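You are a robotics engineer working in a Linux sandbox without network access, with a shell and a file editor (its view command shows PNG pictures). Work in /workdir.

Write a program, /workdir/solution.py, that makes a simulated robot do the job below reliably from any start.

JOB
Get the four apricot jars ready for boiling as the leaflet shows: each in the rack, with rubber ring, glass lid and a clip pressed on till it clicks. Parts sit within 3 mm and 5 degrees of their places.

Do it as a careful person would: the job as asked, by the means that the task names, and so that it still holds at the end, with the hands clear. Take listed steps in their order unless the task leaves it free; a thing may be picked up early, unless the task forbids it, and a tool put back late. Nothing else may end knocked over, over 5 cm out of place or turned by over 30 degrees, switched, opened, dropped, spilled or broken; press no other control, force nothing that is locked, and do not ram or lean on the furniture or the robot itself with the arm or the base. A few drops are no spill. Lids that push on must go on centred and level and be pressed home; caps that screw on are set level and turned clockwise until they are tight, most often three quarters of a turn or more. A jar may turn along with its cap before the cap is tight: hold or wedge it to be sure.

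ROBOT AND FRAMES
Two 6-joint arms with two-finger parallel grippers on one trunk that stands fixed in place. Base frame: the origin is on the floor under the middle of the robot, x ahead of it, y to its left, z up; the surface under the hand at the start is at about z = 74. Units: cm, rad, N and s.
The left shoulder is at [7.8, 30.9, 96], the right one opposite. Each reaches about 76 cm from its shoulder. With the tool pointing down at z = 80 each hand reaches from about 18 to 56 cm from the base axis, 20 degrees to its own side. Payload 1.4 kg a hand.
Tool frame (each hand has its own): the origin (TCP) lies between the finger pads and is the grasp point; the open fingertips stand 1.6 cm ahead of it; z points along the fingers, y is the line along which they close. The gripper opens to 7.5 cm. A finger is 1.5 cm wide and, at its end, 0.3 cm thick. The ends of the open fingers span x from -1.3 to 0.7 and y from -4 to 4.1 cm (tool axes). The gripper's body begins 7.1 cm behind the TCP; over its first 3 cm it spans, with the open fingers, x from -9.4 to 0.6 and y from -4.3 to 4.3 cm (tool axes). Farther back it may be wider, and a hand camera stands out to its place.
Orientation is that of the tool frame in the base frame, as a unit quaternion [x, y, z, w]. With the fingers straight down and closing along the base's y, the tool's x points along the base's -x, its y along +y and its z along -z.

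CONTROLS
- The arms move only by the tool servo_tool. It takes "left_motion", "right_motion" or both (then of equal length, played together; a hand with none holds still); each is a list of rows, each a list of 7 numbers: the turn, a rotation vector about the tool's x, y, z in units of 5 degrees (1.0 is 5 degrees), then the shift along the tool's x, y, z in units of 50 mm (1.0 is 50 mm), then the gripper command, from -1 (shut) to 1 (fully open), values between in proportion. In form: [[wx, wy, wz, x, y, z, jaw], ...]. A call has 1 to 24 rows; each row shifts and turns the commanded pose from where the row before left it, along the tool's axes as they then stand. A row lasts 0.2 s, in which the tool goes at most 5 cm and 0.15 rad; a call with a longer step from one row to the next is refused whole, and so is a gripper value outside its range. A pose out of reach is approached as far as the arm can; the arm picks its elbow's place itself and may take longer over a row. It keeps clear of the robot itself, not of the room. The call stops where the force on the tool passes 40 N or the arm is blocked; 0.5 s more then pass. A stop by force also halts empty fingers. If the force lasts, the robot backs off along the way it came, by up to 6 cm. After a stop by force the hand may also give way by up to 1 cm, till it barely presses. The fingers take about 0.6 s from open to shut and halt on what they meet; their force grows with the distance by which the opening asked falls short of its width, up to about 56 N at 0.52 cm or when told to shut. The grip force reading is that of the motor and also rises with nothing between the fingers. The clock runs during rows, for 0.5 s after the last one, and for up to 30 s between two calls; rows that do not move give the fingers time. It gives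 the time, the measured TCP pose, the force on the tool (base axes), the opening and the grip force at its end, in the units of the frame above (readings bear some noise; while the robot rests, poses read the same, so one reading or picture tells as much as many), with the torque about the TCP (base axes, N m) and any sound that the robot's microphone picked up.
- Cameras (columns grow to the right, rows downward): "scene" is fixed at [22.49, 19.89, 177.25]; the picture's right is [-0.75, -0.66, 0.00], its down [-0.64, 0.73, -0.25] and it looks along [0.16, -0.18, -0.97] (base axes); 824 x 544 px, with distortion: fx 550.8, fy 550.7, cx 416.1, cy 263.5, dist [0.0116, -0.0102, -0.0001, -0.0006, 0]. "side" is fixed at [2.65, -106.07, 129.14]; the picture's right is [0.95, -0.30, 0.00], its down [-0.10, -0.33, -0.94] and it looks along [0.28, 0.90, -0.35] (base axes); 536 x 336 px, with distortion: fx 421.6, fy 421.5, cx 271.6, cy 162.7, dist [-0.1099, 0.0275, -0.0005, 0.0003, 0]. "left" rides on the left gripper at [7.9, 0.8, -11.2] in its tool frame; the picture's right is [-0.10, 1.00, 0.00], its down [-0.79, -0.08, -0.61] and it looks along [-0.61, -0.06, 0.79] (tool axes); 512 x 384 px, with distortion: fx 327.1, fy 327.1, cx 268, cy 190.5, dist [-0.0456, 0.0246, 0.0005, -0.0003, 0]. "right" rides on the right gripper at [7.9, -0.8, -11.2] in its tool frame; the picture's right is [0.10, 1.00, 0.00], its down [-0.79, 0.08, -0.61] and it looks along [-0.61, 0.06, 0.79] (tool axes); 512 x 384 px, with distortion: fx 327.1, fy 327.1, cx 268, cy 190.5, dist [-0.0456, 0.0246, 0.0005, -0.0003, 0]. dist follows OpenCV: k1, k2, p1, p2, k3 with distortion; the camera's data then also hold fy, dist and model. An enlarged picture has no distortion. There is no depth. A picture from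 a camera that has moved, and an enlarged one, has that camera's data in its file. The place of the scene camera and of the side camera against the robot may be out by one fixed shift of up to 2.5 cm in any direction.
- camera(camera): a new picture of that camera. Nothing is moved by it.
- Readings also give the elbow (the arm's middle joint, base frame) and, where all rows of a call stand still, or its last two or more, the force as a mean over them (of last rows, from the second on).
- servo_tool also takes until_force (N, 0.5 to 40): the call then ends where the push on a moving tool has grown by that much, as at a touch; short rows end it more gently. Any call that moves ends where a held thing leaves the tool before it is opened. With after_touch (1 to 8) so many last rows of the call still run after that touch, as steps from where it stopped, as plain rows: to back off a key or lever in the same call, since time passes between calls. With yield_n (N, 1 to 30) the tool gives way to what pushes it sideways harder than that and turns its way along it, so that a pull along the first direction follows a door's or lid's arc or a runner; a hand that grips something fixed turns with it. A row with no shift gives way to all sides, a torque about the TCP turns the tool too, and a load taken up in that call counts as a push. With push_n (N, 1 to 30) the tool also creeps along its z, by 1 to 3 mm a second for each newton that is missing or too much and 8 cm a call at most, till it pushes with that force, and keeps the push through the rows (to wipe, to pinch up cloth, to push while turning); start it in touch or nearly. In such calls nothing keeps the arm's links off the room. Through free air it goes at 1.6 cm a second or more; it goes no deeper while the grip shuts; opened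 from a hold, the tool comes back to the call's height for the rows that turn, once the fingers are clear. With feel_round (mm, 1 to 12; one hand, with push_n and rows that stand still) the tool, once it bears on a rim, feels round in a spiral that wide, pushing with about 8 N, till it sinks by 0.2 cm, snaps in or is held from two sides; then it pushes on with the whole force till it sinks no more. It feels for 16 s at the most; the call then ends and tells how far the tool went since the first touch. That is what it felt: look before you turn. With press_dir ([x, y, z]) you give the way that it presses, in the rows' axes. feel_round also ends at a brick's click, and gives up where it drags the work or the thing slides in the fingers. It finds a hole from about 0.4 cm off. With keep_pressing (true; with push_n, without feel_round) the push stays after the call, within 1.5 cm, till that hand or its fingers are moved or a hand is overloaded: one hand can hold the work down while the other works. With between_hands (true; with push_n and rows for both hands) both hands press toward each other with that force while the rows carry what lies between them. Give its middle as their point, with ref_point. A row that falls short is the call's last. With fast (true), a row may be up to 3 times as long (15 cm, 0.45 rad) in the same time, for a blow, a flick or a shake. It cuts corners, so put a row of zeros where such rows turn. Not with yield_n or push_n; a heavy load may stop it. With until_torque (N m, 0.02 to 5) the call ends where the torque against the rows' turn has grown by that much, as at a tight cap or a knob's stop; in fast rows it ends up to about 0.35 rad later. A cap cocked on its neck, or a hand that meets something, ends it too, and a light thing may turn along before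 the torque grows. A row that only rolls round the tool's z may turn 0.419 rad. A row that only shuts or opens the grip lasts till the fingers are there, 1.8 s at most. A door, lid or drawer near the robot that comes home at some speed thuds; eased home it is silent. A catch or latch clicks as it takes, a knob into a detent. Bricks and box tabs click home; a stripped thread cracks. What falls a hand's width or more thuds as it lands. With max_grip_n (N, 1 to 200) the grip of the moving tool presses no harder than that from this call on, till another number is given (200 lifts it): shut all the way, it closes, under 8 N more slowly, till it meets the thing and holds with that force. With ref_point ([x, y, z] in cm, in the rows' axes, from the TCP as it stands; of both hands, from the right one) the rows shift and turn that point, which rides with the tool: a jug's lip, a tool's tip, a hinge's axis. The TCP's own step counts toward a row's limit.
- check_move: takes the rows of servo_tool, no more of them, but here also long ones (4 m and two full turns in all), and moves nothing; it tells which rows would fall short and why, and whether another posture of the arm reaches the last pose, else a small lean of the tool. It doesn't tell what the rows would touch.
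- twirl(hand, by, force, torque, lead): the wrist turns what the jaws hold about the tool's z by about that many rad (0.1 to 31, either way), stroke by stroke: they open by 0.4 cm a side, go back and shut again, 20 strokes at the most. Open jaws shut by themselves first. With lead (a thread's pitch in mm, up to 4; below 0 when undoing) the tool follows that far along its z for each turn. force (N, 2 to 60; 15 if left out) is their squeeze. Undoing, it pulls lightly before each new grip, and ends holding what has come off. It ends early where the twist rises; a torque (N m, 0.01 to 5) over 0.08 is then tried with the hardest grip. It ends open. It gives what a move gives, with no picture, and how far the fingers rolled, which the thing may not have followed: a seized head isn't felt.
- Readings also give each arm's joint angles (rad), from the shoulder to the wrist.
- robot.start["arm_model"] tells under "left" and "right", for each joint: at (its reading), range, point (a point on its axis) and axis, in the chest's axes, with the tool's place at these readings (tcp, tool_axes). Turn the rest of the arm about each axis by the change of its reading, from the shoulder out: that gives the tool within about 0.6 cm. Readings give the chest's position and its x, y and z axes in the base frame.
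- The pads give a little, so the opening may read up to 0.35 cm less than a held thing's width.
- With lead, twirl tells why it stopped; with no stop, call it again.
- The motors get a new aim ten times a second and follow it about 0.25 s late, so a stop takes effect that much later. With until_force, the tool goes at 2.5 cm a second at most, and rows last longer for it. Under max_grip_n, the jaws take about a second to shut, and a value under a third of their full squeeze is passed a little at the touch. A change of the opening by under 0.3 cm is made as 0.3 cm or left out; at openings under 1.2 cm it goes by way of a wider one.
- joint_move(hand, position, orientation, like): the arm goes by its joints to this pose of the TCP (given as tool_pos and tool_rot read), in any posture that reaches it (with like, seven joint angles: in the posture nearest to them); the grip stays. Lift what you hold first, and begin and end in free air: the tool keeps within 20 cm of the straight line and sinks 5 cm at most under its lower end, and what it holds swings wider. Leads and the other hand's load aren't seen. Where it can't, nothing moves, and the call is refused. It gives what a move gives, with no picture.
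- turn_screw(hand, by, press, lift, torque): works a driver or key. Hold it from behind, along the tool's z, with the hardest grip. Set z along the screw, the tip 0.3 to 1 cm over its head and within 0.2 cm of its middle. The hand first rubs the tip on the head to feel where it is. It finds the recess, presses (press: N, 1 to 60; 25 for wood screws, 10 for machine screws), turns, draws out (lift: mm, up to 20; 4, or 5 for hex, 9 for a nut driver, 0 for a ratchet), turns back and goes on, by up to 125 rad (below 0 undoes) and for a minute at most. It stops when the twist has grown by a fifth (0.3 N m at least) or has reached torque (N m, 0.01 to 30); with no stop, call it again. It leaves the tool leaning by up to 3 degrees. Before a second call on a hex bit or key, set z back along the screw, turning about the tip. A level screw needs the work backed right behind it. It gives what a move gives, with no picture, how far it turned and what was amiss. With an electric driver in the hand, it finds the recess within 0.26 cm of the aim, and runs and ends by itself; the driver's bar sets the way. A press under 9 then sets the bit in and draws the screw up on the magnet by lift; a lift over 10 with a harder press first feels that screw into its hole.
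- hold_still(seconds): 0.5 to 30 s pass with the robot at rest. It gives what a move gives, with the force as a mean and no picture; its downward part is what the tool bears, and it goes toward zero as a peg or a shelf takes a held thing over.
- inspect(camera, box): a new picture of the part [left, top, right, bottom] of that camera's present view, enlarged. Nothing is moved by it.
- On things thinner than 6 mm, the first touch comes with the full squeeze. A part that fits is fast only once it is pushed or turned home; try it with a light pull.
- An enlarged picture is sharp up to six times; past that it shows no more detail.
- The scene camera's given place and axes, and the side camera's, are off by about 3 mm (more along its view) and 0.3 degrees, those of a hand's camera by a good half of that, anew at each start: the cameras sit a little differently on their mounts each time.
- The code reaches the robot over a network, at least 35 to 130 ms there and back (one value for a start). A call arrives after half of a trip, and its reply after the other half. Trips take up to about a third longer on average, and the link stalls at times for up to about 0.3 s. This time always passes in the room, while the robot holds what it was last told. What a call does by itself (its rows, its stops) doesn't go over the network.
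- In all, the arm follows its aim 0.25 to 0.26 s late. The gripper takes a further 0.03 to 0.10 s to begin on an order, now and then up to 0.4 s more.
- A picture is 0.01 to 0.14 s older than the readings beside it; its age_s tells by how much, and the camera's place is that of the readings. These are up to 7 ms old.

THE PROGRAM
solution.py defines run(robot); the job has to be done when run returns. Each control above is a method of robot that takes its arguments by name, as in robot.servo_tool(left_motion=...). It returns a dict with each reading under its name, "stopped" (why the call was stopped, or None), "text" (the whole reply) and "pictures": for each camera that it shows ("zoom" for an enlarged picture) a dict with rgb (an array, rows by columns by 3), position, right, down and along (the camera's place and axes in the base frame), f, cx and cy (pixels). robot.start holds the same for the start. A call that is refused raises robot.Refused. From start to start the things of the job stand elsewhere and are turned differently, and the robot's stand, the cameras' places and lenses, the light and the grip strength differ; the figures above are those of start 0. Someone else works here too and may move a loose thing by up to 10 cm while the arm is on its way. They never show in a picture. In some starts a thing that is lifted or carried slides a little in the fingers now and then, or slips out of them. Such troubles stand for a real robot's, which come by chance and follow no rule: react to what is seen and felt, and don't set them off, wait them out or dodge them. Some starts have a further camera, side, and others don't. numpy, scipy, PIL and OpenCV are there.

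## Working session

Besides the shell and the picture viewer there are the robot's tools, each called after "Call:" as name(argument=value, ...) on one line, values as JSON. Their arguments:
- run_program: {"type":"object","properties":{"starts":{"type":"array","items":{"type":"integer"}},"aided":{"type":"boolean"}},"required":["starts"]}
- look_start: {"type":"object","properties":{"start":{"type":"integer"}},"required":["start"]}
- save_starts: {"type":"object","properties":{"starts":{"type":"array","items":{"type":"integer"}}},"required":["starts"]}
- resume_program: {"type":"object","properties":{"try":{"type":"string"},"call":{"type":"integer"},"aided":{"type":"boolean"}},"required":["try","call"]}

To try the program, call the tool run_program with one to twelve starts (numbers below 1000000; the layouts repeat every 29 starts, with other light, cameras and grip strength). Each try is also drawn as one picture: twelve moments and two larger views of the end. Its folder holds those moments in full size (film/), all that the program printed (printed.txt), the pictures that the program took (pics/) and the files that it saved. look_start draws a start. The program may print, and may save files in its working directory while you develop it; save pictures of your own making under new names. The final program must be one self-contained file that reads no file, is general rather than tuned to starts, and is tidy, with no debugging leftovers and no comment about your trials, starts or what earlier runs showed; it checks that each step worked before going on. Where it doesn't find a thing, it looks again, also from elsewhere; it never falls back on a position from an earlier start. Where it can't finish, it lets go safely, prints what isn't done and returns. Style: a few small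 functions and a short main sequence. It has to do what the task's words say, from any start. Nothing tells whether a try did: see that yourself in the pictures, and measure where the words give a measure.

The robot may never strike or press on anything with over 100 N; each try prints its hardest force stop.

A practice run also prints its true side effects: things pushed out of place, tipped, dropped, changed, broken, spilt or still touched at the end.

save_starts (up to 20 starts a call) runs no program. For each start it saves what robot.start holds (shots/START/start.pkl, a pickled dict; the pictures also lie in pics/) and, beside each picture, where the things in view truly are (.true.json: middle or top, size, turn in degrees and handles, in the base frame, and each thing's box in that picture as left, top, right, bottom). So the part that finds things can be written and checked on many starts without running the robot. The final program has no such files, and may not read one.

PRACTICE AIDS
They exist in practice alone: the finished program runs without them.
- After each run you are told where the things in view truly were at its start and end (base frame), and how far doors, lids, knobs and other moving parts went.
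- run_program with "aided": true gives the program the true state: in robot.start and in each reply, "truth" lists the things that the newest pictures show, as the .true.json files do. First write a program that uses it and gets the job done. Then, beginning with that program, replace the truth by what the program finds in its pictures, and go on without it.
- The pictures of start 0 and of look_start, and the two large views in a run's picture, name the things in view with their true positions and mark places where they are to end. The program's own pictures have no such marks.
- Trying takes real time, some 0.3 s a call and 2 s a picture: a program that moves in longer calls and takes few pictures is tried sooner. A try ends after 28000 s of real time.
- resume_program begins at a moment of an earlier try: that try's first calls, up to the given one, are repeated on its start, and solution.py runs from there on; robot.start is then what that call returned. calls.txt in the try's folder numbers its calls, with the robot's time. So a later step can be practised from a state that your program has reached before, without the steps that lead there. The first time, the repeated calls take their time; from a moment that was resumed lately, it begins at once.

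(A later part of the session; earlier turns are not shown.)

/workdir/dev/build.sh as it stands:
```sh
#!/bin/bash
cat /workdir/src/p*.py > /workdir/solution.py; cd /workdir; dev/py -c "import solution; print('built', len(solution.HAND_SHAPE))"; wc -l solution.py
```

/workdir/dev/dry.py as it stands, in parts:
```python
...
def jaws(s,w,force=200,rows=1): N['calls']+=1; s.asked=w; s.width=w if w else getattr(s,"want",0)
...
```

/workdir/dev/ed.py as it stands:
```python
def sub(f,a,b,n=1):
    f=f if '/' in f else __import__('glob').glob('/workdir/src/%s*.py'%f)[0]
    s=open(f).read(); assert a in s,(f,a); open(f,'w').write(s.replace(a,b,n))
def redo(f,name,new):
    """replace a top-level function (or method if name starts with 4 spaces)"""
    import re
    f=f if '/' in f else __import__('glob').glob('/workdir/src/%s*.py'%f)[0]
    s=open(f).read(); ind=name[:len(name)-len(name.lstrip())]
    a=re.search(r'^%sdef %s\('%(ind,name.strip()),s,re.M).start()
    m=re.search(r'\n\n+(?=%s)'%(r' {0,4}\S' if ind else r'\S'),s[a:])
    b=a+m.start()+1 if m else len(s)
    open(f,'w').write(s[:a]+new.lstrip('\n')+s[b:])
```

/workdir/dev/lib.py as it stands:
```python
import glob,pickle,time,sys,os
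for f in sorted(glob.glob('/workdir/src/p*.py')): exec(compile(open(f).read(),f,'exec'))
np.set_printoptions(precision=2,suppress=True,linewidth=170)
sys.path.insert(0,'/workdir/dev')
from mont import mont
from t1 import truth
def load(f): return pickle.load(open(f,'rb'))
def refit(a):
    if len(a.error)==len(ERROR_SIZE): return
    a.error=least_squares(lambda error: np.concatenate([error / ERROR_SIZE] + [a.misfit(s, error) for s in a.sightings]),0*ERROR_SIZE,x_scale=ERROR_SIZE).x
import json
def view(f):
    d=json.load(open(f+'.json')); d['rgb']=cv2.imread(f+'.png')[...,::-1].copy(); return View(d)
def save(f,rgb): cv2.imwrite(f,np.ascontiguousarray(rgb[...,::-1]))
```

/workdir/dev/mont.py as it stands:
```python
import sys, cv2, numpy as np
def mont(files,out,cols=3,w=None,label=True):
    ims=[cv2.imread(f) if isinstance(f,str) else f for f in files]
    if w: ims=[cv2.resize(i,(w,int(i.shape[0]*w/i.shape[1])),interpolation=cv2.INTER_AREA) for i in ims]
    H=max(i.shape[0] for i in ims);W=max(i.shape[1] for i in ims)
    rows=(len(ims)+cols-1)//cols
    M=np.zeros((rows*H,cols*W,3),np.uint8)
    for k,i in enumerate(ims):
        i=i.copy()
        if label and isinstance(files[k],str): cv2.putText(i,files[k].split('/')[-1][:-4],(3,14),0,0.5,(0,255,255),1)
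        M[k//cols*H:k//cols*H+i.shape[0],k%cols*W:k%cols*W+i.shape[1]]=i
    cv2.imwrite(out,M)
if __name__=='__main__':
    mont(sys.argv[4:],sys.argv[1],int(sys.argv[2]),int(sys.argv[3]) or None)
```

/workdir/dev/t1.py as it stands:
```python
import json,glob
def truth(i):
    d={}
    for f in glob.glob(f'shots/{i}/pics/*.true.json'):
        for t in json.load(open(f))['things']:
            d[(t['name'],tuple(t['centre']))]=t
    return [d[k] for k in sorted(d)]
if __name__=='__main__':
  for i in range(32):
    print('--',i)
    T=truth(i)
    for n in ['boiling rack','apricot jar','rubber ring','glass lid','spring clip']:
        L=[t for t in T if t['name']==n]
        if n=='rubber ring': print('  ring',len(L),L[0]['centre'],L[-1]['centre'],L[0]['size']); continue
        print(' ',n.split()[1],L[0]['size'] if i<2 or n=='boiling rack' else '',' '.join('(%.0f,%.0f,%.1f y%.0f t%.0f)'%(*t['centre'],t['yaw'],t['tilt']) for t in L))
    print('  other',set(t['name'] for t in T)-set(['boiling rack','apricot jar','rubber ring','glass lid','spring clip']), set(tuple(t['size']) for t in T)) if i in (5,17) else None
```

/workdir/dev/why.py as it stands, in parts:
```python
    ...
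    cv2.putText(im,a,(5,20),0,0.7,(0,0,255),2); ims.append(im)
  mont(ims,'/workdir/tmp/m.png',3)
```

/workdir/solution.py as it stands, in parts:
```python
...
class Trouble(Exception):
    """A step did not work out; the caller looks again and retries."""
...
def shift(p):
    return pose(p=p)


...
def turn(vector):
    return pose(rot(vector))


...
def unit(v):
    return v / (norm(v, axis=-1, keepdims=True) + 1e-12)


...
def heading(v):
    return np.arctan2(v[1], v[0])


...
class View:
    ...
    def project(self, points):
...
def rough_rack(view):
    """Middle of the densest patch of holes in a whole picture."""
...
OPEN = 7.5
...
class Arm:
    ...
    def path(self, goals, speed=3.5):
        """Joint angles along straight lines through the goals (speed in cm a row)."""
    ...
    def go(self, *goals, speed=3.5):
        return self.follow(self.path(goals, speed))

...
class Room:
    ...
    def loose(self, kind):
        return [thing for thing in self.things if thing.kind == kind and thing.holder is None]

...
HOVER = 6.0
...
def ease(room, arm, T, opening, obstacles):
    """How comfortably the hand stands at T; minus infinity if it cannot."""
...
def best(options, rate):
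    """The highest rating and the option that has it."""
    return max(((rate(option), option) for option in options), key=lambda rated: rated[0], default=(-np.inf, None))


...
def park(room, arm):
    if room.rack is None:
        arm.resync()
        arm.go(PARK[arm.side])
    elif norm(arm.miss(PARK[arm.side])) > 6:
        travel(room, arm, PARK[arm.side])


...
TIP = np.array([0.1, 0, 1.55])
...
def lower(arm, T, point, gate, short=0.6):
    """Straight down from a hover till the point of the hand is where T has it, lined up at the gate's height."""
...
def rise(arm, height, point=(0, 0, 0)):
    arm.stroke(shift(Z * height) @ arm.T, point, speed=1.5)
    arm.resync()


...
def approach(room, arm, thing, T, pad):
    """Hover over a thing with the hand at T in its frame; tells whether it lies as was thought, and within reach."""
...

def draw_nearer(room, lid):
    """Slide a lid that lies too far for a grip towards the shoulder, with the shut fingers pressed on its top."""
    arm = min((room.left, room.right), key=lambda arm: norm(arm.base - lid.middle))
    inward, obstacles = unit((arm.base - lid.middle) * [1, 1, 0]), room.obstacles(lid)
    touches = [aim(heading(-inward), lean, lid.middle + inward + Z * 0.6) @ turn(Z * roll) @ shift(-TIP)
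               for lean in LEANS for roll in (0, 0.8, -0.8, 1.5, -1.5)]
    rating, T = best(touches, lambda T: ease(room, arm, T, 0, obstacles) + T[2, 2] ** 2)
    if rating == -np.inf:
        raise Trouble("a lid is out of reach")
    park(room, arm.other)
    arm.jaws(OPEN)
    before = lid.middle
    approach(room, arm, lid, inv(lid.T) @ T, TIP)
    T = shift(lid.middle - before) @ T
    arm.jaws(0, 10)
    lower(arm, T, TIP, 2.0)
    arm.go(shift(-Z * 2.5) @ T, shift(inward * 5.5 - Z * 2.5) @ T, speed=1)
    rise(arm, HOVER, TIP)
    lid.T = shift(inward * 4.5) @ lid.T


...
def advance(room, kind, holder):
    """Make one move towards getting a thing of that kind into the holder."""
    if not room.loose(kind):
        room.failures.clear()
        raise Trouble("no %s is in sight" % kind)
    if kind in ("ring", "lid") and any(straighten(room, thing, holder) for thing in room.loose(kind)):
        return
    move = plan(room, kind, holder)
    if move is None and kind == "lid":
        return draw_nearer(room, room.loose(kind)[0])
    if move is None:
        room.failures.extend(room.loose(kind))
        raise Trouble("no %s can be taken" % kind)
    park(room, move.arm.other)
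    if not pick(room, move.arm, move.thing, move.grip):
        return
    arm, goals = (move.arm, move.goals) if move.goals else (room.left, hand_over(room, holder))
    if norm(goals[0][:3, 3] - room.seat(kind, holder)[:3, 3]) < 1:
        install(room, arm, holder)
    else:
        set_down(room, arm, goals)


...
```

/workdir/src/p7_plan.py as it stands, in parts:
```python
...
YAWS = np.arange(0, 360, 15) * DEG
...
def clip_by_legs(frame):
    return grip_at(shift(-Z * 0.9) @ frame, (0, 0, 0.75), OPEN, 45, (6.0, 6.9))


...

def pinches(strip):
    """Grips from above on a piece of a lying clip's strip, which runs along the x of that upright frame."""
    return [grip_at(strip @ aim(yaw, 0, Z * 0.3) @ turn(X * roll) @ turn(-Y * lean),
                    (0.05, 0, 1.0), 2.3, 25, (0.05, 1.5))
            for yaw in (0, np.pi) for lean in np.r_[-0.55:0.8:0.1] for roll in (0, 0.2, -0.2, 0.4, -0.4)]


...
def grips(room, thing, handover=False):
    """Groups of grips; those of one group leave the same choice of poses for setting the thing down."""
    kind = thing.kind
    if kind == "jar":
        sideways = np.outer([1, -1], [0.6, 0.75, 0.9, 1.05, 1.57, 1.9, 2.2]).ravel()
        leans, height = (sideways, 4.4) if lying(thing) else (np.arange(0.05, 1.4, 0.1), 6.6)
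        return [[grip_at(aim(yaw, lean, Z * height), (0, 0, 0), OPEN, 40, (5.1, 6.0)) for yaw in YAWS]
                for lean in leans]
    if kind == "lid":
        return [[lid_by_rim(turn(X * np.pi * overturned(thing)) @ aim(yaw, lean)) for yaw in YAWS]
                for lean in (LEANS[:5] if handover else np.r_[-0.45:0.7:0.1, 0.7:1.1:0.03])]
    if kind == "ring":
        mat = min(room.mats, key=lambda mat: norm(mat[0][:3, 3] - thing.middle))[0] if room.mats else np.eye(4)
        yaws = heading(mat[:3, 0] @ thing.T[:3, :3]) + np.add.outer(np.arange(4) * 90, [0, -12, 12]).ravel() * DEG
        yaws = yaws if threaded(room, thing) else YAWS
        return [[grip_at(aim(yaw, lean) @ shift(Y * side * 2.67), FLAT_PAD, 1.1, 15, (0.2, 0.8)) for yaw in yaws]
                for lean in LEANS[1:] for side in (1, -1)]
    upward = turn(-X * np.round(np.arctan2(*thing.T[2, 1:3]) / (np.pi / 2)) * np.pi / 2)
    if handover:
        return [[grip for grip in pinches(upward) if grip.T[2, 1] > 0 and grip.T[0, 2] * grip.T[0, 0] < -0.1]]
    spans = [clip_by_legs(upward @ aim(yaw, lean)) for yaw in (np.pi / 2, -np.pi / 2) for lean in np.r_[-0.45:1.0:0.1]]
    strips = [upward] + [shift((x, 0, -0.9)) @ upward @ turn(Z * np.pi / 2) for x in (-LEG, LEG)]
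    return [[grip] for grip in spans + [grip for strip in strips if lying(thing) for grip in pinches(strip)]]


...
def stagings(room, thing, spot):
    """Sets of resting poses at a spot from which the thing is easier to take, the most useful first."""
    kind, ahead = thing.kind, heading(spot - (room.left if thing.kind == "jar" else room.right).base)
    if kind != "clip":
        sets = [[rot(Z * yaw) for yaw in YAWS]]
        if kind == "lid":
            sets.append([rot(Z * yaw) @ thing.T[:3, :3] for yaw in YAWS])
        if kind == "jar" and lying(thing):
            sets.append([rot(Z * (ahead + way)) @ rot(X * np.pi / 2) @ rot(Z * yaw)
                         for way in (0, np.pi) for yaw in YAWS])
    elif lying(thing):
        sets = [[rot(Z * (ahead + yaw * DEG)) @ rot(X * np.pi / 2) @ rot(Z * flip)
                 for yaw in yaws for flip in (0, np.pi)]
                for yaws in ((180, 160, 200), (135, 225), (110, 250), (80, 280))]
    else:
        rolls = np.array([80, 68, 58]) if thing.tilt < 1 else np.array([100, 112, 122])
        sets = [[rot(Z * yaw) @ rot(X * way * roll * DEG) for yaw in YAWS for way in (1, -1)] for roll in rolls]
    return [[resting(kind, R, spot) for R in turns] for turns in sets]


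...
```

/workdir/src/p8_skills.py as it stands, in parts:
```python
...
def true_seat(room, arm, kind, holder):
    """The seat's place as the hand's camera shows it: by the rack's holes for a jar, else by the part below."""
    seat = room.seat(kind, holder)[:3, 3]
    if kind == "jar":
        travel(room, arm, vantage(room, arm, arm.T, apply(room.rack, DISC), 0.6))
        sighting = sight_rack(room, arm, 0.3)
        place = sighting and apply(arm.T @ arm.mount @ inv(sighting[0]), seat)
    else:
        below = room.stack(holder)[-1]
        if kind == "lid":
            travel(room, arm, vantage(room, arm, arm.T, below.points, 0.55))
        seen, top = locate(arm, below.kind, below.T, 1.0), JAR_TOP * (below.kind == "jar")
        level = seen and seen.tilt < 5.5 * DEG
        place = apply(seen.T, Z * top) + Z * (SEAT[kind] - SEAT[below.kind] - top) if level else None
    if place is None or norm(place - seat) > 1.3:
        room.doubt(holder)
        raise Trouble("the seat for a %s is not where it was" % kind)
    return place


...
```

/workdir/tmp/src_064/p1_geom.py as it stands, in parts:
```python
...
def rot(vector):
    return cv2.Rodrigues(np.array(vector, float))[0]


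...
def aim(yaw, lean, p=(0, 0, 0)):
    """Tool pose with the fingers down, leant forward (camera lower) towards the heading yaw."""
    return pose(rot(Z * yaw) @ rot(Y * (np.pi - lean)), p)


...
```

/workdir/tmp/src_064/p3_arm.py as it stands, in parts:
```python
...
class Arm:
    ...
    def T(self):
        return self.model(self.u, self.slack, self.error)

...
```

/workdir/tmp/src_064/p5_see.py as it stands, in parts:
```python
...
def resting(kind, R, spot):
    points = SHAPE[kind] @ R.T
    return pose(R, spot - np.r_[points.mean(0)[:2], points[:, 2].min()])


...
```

```bash
cd /workdir; cat > tmp/e.py <<'E'
from ed import *
sub('p7','def pinches(strip):','def pinches(strip, flattest):')
sub('p7','for lean in np.r_[-0.55:0.8:0.1] for roll','for lean in np.r_[-0.55:flattest:0.1] for roll')
sub('p7','''        return [[grip for grip in pinches(upward) if grip.T[2, 1] > 0 and grip.T[0, 2] * grip.T[0, 0] < -0.1]]
    spans = [clip_by_legs(upward @ aim(yaw, lean)) for yaw in (np.pi / 2, -np.pi / 2) for lean in np.r_[-0.45:1.0:0.1]]
''','''        return [[grip for grip in pinches(upward, 0.8) if grip.T[2, 1] > 0 and grip.T[0, 2] * grip.T[0, 0] < -0.1]]
    spans = [clip_by_legs(upward @ aim(yaw, lean)) for yaw in (np.pi / 2, -np.pi / 2) for lean in np.r_[-0.45:1.3:0.1]]
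''')
sub('p7','for grip in pinches(strip)]]','for grip in pinches(strip, 1.3)]]')
sub('p7','''        if kind == "lid":
            sets.append([rot(Z * yaw) @ thing.T[:3, :3] for yaw in YAWS])
''','')
sub('p7','''    return [[resting(kind, R, spot) for R in turns] for turns in sets]''','''    sets.append([rot(Z * yaw) @ thing.T[:3, :3] for yaw in YAWS])
    return [[resting(kind, R, spot) for R in turns] for turns in sets]''')
E
dev/py tmp/e.py; time XR='(54,67)' timeout 500 dev/py dev/mc.py 400;  XR='(25,54)' timeout 500 dev/py dev/mc.py 200
```

```text
NONE 0   4 [ 66.3 -24.6  75. ] tilt 180 x-head   32 up [ 0. -0. -1.]
NONE 0  27 [ 63.1 -31.3  75. ] tilt 180 x-head  130 up [ 0.  0. -1.]
NONE 0  63 [61.3 -8.3 75.8] tilt 180 x-head -157 up [-0.  0. -1.]
NONE 0  75 [ 56.8 -36.8  75. ] tilt 180 x-head  -86 up [-0. -0. -1.]
NONE 0  79 [ 66.  -39.6  75. ] tilt 180 x-head   14 up [ 0. -0. -1.]
NONE 0 105 [62.3 -8.3 76.8] tilt   0 x-head -157 up [0. 0. 1.]
NONE 0 119 [ 63.8 -41.2  76. ] tilt   0 x-head -134 up [0. 0. 1.]
NONE 0 123 [ 62.9 -40.2  75. ] tilt 180 x-head   74 up [ 0. -0. -1.]
NONE 0 128 [ 62.6 -25.9  75.8] tilt 180 x-head  162 up [ 0.  0. -1.]
NONE 0 130 [ 59.9 -39.3  76. ] tilt   0 x-head  163 up [0. 0. 1.]
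NONE 0 141 [63.6 -8.1 75. ] tilt 180 x-head   73 up [ 0. -0. -1.]
NONE 0 146 [ 64.4 -29.1  75. ] tilt 180 x-head  136 up [ 0.  0. -1.]
NONE 0 153 [ 66.2 -23.5  76. ] tilt   0 x-head  -16 up [0. 0. 1.]
NONE 0 170 [ 54.4 -40.1  75. ] tilt 180 x-head  -96 up [-0.  0. -1.]
NONE 0 175 [ 61.3 -24.1  76.8] tilt   0 x-head   17 up [0. 0. 1.]
NONE 0 176 [ 65.8 -37.   76. ] tilt   0 x-head  -11 up [0. 0. 1.]
NONE 0 179 [ 63.5 -37.2  75. ] tilt 180 x-head  129 up [ 0.  0. -1.]
NONE 0 208 [ 66.4 -18.8  75. ] tilt 180 x-head -140 up [-0.  0. -1.]
NONE 0 215 [ 65.8 -40.4  75.2] tilt 117 x-head  -18 up [-0.3 -0.8 -0.5]
NONE 0 237 [ 60.2 -39.1  75. ] tilt 180 x-head  -43 up [-0. -0. -1.]
NONE 0 243 [ 60.1 -12.1  75.8] tilt 180 x-head   11 up [ 0. -0. -1.]
NONE 0 265 [ 58.1 -39.   75. ] tilt 180 x-head  -67 up [-0. -0. -1.]
NONE 0 276 [ 64.7 -40.   75. ] tilt 180 x-head  -17 up [-0. -0. -1.]
NONE 0 281 [ 59.8 -11.2  75.8] tilt 180 x-head -169 up [-0.  0. -1.]
NONE 0 282 [ 62.1 -36.   76. ] tilt   0 x-head  -75 up [0. 0. 1.]
NONE 0 289 [ 65.  -38.7  75. ] tilt 180 x-head   81 up [ 0. -0. -1.]
NONE 0 298 [ 60.7 -20.8  75.8] tilt 180 x-head   13 up [ 0. -0. -1.]
NONE 0 309 [ 57.  -39.9  75. ] tilt 180 x-head -113 up [-0.  0. -1.]
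NONE 0 312 [ 61.1 -29.7  76. ] tilt   0 x-head    8 up [0. 0. 1.]
NONE 0 338 [63.8 -9.6 76. ] tilt   0 x-head -117 up [0. 0. 1.]
NONE 0 360 [ 59.9 -33.2  75. ] tilt 180 x-head  156 up [ 0.  0. -1.]
NONE 0 372 [ 63.1 -20.   76.8] tilt   0 x-head   20 up [0. 0. 1.]
NONE 0 373 [ 66.2 -23.8  75. ] tilt 180 x-head   31 up [ 0. -0. -1.]
NONE 0 381 [ 65.  -31.4  75. ] tilt 180 x-head  176 up [ 0.  0. -1.]
NONE 0 390 [ 62.2 -10.5  76.8] tilt   0 x-head -160 up [0. 0. 1.]
('ok', 1, '  0 [ 64.2 -20.2  75. ] tilt 117 x-head  111 up [ 0.8  0.3 -0.5]', 0.1690685749053955) Counter({('ok', 1): 209, ('ok', 0): 156, ('NONE', 0): 35}) max s 4
NONE 0 123 [ 44.8 -40.2  75. ] tilt 180 x-head   74 up [ 0. -0. -1.]
('ok', 1, '  0 [ 64.2 -20.2  75. ] tilt 117 x-head  111 up [ 0.8  0.3 -0.5]', 0.1661388874053955) Counter({('ok', 1): 100, ('ok', 0): 99, ('NONE', 0): 1}) max s 1
real	0m33.490s
user	1m5.454s
sys	0m0.297s
```

```bash
cd /workdir; cat > tmp/e.py <<'E'
from ed import *
redo('p8','draw_nearer','''
def draw_nearer(room, thing):
    """Slide a lid or a clip that lies too far for a grip towards the shoulder, with the shut fingers pressed on it."""
    arm = min((room.left, room.right), key=lambda arm: norm(arm.base - thing.middle))
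    inward, obstacles = unit((arm.base - thing.middle) * [1, 1, 0]), room.obstacles(thing)
    top = thing.T[:3, 3] + (inward + Z * 0.6) * (thing.kind == "lid")
    touches = [aim(heading(-inward), lean, top) @ turn(Z * roll) @ shift(-TIP)
               for lean in LEANS for roll in (0, 0.8, -0.8, 1.5, -1.5)]
    rating, T = best(touches, lambda T: ease(room, arm, T, 0, obstacles) + T[2, 2] ** 2)
    if rating == -np.inf or thing.kind in ("jar", "ring"):
        room.failures.extend(room.loose(thing.kind))
        raise Trouble("no %s can be taken" % thing.kind)
    park(room, arm.other)
    arm.jaws(OPEN)
    before = thing.middle
    if not approach(room, arm, thing, inv(thing.T) @ T, TIP) and thing.kind == "clip":
        return
    T = shift(thing.middle - before) @ T
    arm.jaws(0, 10)
    lower(arm, T, TIP, 2.0)
    arm.go(shift(-Z * 2.5) @ T, shift(inward * 5.5 - Z * 2.5) @ T, speed=1)
    rise(arm, HOVER, TIP)
    thing.T = shift(inward * 4.5) @ thing.T
''')
sub('p8','''    if move is None and kind == "lid":
        return draw_nearer(room, room.loose(kind)[0])
    if move is None:
        room.failures.extend(room.loose(kind))
        raise Trouble("no %s can be taken" % kind)
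''','''    if move is None:
        return draw_nearer(room, room.loose(kind)[0])
''')
E
dev/py tmp/e.py; dev/build.sh; awk 'length>120{print FILENAME": "FNR": "length}' solution.py; (timeout 200 dev/py dev/dry.py 11 3 6 14 & FAR="lid 72" timeout 200 dev/py dev/dry.py 1 2 12; FAR="clip 64" timeout 100 dev/py dev/dry.py 11 12; wait) 2>&1 | cut -c1-160 | tail -30
```

```text
built 852
1997 solution.py
-- 11 {'moves': 16, 'calls': 401, 'rows': 1747} 21s
-- 1 {'moves': 18, 'calls': 408, 'rows': 1795} 23s 
  ! lid 0 no lid can be taken draw_nearer [array([72., -1., 75.])]
-- 3 {'moves': 19, 'calls': 452, 'rows': 2010} 21s 
   poor view true_seat ring 0.66
-- 2 {'moves': 18, 'calls': 406, 'rows': 1705} 22s 
   poor view true_seat ring 0.64
-- 12 {'moves': 18, 'calls': 425, 'rows': 1850} 22s 
  ! lid 0 no lid can be taken draw_nearer [array([ 72., -17.,  75.])]
-- 6 {'moves': 19, 'calls': 454, 'rows': 1975} 24s
-- 11 {'moves': 19, 'calls': 436, 'rows': 1884} 21s
-- 14 {'moves': 17, 'calls': 410, 'rows': 1816} 26s
-- 12 {'moves': 20, 'calls': 447, 'rows': 1916} 21s
```

Call:
run_program(starts=[1055,1031,1032,1033,1034])

```text
start 1055: the program ran to its end; ended at 1223 s after 854 calls; force stops 0; side effects: none; picture: runs/069_start1055/film.png
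truly, at the start (base frame, cm): boiling rack middle [51.2, 9.5, 76.4], turned -96.0 degrees; apricot jar middle [32.4, 29.8, 79.0], turned -167.0 degrees; rubber ring middle [33.4, 38.5, 75.9], turned -90.0 degrees; glass lid middle [29.9, -7.2, 75.1], turned 102.0 degrees; apricot jar middle [41.3, 28.7, 79.0], turned -90.0 degrees; rubber ring middle [41.2, 38.5, 75.9], turned -90.0 degrees; glass lid middle [41.6, -10.5, 75.4], turned -90.0 degrees; apricot jar middle [49.1, 28.8, 79.0], turned -90.0 degrees; rubber ring middle [49.0, 38.6, 75.9], turned -90.0 degrees; glass lid middle [49.4, -10.5, 75.4], turned -90.0 degrees; apricot jar middle [65.3, 34.5, 78.2], turned -174.0 degrees; rubber ring middle [56.8, 38.7, 75.9], turned -90.0 degrees; glass lid middle [63.4, -10.2, 75.0], turned -64.0 degrees; spring clip middle [33.6, -30.9, 74.8], turned 79.0 degrees; spring clip middle [38.5, -19.3, 75.6], turned 140.0 degrees; spring clip middle [63.2, -21.2, 75.4], turned 117.0 degrees
truly, at the end (base frame, cm): boiling rack middle [51.2, 9.5, 76.4], turned -96.0 degrees; apricot jar middle [45.8, 5.1, 79.1], turned 156.0 degrees; rubber ring middle [46.8, 14.9, 82.5], turned -119.0 degrees; glass lid middle [56.7, 14.1, 83.3], turned 176.0 degrees; apricot jar middle [56.7, 14.0, 79.1], turned -104.0 degrees; rubber ring middle [56.8, 14.1, 82.5], turned -127.0 degrees; glass lid middle [55.6, 4.0, 83.3], turned -71.0 degrees; apricot jar middle [55.6, 4.0, 79.1], turned -131.0 degrees; rubber ring middle [45.8, 5.1, 82.5], turned -137.0 degrees; glass lid middle [45.8, 5.2, 83.3], turned -86.0 degrees; apricot jar middle [46.8, 14.9, 79.1], turned 162.0 degrees; rubber ring middle [55.5, 4.0, 82.5], turned -126.0 degrees; glass lid middle [46.8, 14.9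, 83.3], turned -21.0 degrees; spring clip middle [56.7, 14.0, 83.2], turned -96.0 degrees; spring clip middle [55.6, 4.0, 83.2], turned -95.0 degrees; spring clip middle [46.8, 14.9, 83.2], turned -96.0 degrees
a jar has slipped in the fingers
a jar has slipped in the fingers
the left hand was held up on its way
All four jars are ready for boiling.

start 1031: the program ran to its end; ended at 1153 s after 764 calls; force stops 0; side effects: none; picture: runs/069_start1031/film.png
truly, at the start (base frame, cm): boiling rack middle [43.1, 13.8, 76.4], turned -86.0 degrees; apricot jar middle [28.8, 33.7, 79.0], turned -90.0 degrees; rubber ring middle [28.8, 43.5, 75.9], turned -90.0 degrees; glass lid middle [28.5, -5.8, 75.4], turned -89.0 degrees; apricot jar middle [36.6, 33.7, 79.0], turned -90.0 degrees; rubber ring middle [36.6, 43.5, 75.9], turned -90.0 degrees; glass lid middle [36.3, -5.7, 75.4], turned -89.0 degrees; apricot jar middle [44.4, 33.7, 79.0], turned -90.0 degrees; rubber ring middle [44.4, 43.5, 75.9], turned -90.0 degrees; glass lid middle [43.9, -3.5, 75.4], turned -177.0 degrees; apricot jar middle [52.2, 33.7, 79.0], turned -90.0 degrees; rubber ring middle [52.2, 43.5, 75.9], turned -90.0 degrees; glass lid middle [54.1, -7.5, 75.4], turned -104.0 degrees; spring clip middle [35.2, -24.6, 74.8], turned -179.0 degrees; spring clip middle [45.9, -13.1, 75.6], turned 43.0 degrees; spring clip middle [32.0, -13.4, 75.6], turned 86.0 degrees
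truly, at the end (base frame, cm): boiling rack middle [43.1, 13.8, 76.4], turned -86.0 degrees; apricot jar middle [37.9, 18.6, 79.1], turned 179.0 degrees; rubber ring middle [37.9, 18.5, 82.5], turned 165.0 degrees; glass lid middle [47.7, 19.3, 83.3], turned -27.0 degrees; apricot jar middle [38.6, 8.6, 79.1], turned -142.0 degrees; rubber ring middle [38.5, 8.6, 82.5], turned -148.0 degrees; glass lid middle [48.5, 9.3, 83.3], turned -87.0 degrees; apricot jar middle [48.5, 9.3, 79.1], turned -135.0 degrees; rubber ring middle [47.7, 19.3, 82.5], turned -122.0 degrees; glass lid middle [37.8, 18.6, 83.3], turned -70.0 degrees; apricot jar middle [47.7, 19.3, 79.1], turned -101.0 degrees; rubber ring middle [48.5, 9.3, 82.5], turned -132.0 degrees; glass lid middle [38.5, 8.6, 83.3], turned -140.0 degrees; spring clip middle [48.5, 9.3, 83.2], turned -87.0 degrees; spring clip middle [37.9, 18.6, 83.2], turned -86.0 degrees; spring clip middle [38.6, 8.6, 83.2], turned -87.0 degrees
All four jars are ready for boiling.

start 1032: the program ran to its end; ended at 1096 s after 738 calls; force stops 0; side effects: none; picture: runs/069_start1032/film.png
truly, at the start (base frame, cm): boiling rack middle [51.7, 4.1, 76.4], turned -90.0 degrees; apricot jar middle [33.8, 23.7, 79.0], turned -90.0 degrees; rubber ring middle [33.8, 33.5, 75.9], turned -90.0 degrees; glass lid middle [33.5, -11.6, 75.4], turned -97.0 degrees; apricot jar middle [41.6, 23.7, 79.0], turned -90.0 degrees; rubber ring middle [41.6, 33.5, 75.9], turned -90.0 degrees; glass lid middle [42.0, -13.6, 75.4], turned -92.0 degrees; apricot jar middle [49.4, 23.7, 79.0], turned -90.0 degrees; rubber ring middle [49.4, 33.5, 75.9], turned -90.0 degrees; glass lid middle [49.4, -15.5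, 75.4], turned -90.0 degrees; apricot jar middle [63.9, 25.1, 78.6], turned 40.0 degrees; rubber ring middle [57.2, 33.5, 75.9], turned -90.0 degrees; glass lid middle [58.8, -22.5, 75.4], turned -25.0 degrees; spring clip middle [45.6, -33.4, 75.4], turned 50.0 degrees; spring clip middle [36.6, -34.4, 74.8], turned -143.0 degrees; spring clip middle [59.8, -32.2, 74.8], turned 179.0 degrees
truly, at the end (base frame, cm): boiling rack middle [51.7, 4.1, 76.4], turned -90.0 degrees; apricot jar middle [56.7, 9.0, 79.1], turned -119.0 degrees; rubber ring middle [46.8, 9.0, 82.5], turned -124.0 degrees; glass lid middle [56.6, 9.0, 83.3], turned -50.0 degrees; apricot jar middle [56.7, -0.9, 79.1], turned -119.0 degrees; rubber ring middle [56.8, -0.9, 82.5], turned -139.0 degrees; glass lid middle [56.8, -0.9, 83.3], turned -83.0 degrees; apricot jar middle [46.6, -0.9, 79.1], turned -114.0 degrees; rubber ring middle [56.7, 9.0, 82.5], turned -120.0 degrees; glass lid middle [46.5, -0.9, 83.3], turned -73.0 degrees; apricot jar middle [46.8, 9.0, 79.1], turned 10.0 degrees; rubber ring middle [46.5, -0.9, 82.5], turned -138.0 degrees; glass lid middle [46.7, 9.0, 83.3], turned 2.0 degrees; spring clip middle [46.6, -0.9, 83.2], turned -91.0 degrees; spring clip middle [56.7, -0.9, 83.2], turned -90.0 degrees; spring clip middle [56.7, 9.0, 83.2], turned -90.0 degrees
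All four jars are ready for boiling.

start 1033: the program ran to its end; ended at 1098 s after 728 calls; force stops 0; side effects: none; picture: runs/069_start1033/film.png
truly, at the start (base frame, cm): boiling rack middle [43.8, 14.4, 76.4], turned -92.0 degrees; apricot jar middle [27.6, 34.5, 79.0], turned -92.0 degrees; rubber ring middle [28.0, 44.3, 75.9], turned -92.0 degrees; glass lid middle [24.6, -6.1, 75.3], turned 4.0 degrees; apricot jar middle [35.9, 36.0, 79.0], turned -11.0 degrees; rubber ring middle [35.8, 44.1, 75.9], turned -92.0 degrees; glass lid middle [33.9, -2.7, 75.4], turned 97.0 degrees; apricot jar middle [43.2, 34.0, 79.0], turned -92.0 degrees; rubber ring middle [43.6, 43.8, 75.9], turned -92.0 degrees; glass lid middle [44.3, -4.1, 75.4], turned -6.0 degrees; apricot jar middle [54.0, 34.9, 79.0], turned -153.0 degrees; rubber ring middle [51.4, 43.5, 75.9], turned -92.0 degrees; glass lid middle [58.6, -10.7, 75.0], turned 100.0 degrees; spring clip middle [32.7, -22.0, 75.4], turned 94.0 degrees; spring clip middle [38.5, -18.0, 75.6], turned 155.0 degrees; spring clip middle [60.8, -20.8, 74.8], turned 91.0 degrees
truly, at the end (base frame, cm): boiling rack middle [43.8, 14.4, 76.4], turned -92.0 degrees; apricot jar middle [39.0, 19.6, 79.1], turned 174.0 degrees; rubber ring middle [39.0, 19.7, 82.5], turned 178.0 degrees; glass lid middle [39.1, 19.7, 83.3], turned -93.0 degrees; apricot jar middle [38.7, 9.4, 79.1], turned -64.0 degrees; rubber ring middle [38.6, 9.4, 82.5], turned -143.0 degrees; glass lid middle [48.8, 9.2, 83.3], turned 124.0 degrees; apricot jar middle [49.0, 19.1, 79.1], turned -110.0 degrees; rubber ring middle [49.1, 19.1, 82.5], turned -97.0 degrees; glass lid middle [49.1, 19.1, 83.3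], turned 3.0 degrees; apricot jar middle [48.7, 9.2, 79.1], turned -180.0 degrees; rubber ring middle [48.7, 9.2, 82.5], turned -131.0 degrees; glass lid middle [38.6, 9.5, 83.3], turned 119.0 degrees; spring clip middle [49.0, 19.1, 83.2], turned -92.0 degrees; spring clip middle [48.7, 9.2, 83.2], turned -91.0 degrees; spring clip middle [38.7, 9.4, 83.2], turned -91.0 degrees
a lid has slipped in the fingers
All four jars are ready for boiling.

start 1034: the program ran to its end; ended at 1291 s after 878 calls; force stops 0; side effects: none; picture: runs/069_start1034/film.png
truly, at the start (base frame, cm): boiling rack middle [56.6, 25.3, 76.4], turned -92.0 degrees; apricot jar middle [37.2, 45.4, 79.0], turned -114.0 degrees; rubber ring middle [38.8, 53.5, 75.9], turned -90.0 degrees; glass lid middle [37.0, 7.7, 75.3], turned 65.0 degrees; apricot jar middle [46.6, 43.7, 79.0], turned -90.0 degrees; rubber ring middle [46.6, 53.5, 75.9], turned -90.0 degrees; glass lid middle [46.6, 4.5, 75.4], turned -90.0 degrees; apricot jar middle [54.4, 43.7, 79.0], turned -90.0 degrees; rubber ring middle [54.4, 53.5, 75.9], turned -90.0 degrees; glass lid middle [54.4, 4.5, 75.4], turned -90.0 degrees; apricot jar middle [65.6, 46.3, 79.0], turned -91.0 degrees; rubber ring middle [62.2, 53.5, 75.9], turned -90.0 degrees; glass lid middle [66.7, 1.1, 75.2], turned -90.0 degrees; spring clip middle [55.0, -14.6, 74.8], turned -22.0 degrees; spring clip middle [47.3, -13.7, 75.7], turned 101.0 degrees; spring clip middle [47.4, -5.1, 75.6], turned 176.0 degrees
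truly, at the end (base frame, cm): boiling rack middle [56.6, 25.3, 76.4], turned -92.0 degrees; apricot jar middle [51.4, 20.6, 79.1], turned -161.0 degrees; rubber ring middle [51.4, 20.6, 82.5], turned -122.0 degrees; glass lid middle [51.4, 20.6, 83.3], turned 101.0 degrees; apricot jar middle [61.8, 30.1, 79.1], turned -109.0 degrees; rubber ring middle [61.9, 30.0, 82.5], turned -101.0 degrees; glass lid middle [61.8, 30.0, 83.3], turned -53.0 degrees; apricot jar middle [61.4, 20.0, 79.1], turned -124.0 degrees; rubber ring middle [61.3, 20.0, 82.5], turned -119.0 degrees; glass lid middle [61.3, 20.0, 83.3], turned -76.0 degrees; apricot jar middle [51.9, 30.5, 79.1], turned -116.0 degrees; rubber ring middle [51.9, 30.5, 82.5], turned -105.0 degrees; glass lid middle [51.9, 30.5, 83.3], turned -60.0 degrees; spring clip middle [51.9, 30.5, 83.2], turned -92.0 degrees; spring clip middle [61.8, 30.1, 83.2], turned 89.0 degrees; spring clip middle [61.4, 20.0, 83.2], turned -93.0 degrees
the left hand met something on its way down
a lid has slipped in the fingers
the right hand met something on its way down
All four jars are ready for boiling.
```

```bash
cd /workdir; cmp solution.py runs/069_start1034/solution.py && echo same; cp solution.py tmp/solution_069.py; cat > dev/ends.py <<'E'
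import sys; sys.path.insert(0,'/workdir/dev')
from lib import *
tiles=[]
for d in sys.argv[1:]:
    im=cv2.imread(sorted(glob.glob(d+'/film/*.png'))[-1]); fs=sorted(glob.glob(d+'/pics/*_scene.png'))
    w=view(fs[1][:-4]); c=w.project(rough_rack(w)+Z*6).ravel()*im.shape[1]/w.rgb.shape[1]
    t=cv2.resize(cv2.getRectSubPix(im,(int(180*im.shape[1]/824),)*2,tuple(map(float,c))),(540,540),interpolation=cv2.INTER_CUBIC)
    cv2.putText(t,d.split('/')[-1],(5,22),0,0.7,(0,255,255),2); tiles.append(t)
while len(tiles)%3: tiles.append(0*tiles[0])
cv2.imwrite('/workdir/tmp/m.png',np.vstack([np.hstack(tiles[k:k+3]) for k in range(0,len(tiles),3)]))
E
dev/py dev/ends.py runs/069_*
```

```text
same
```

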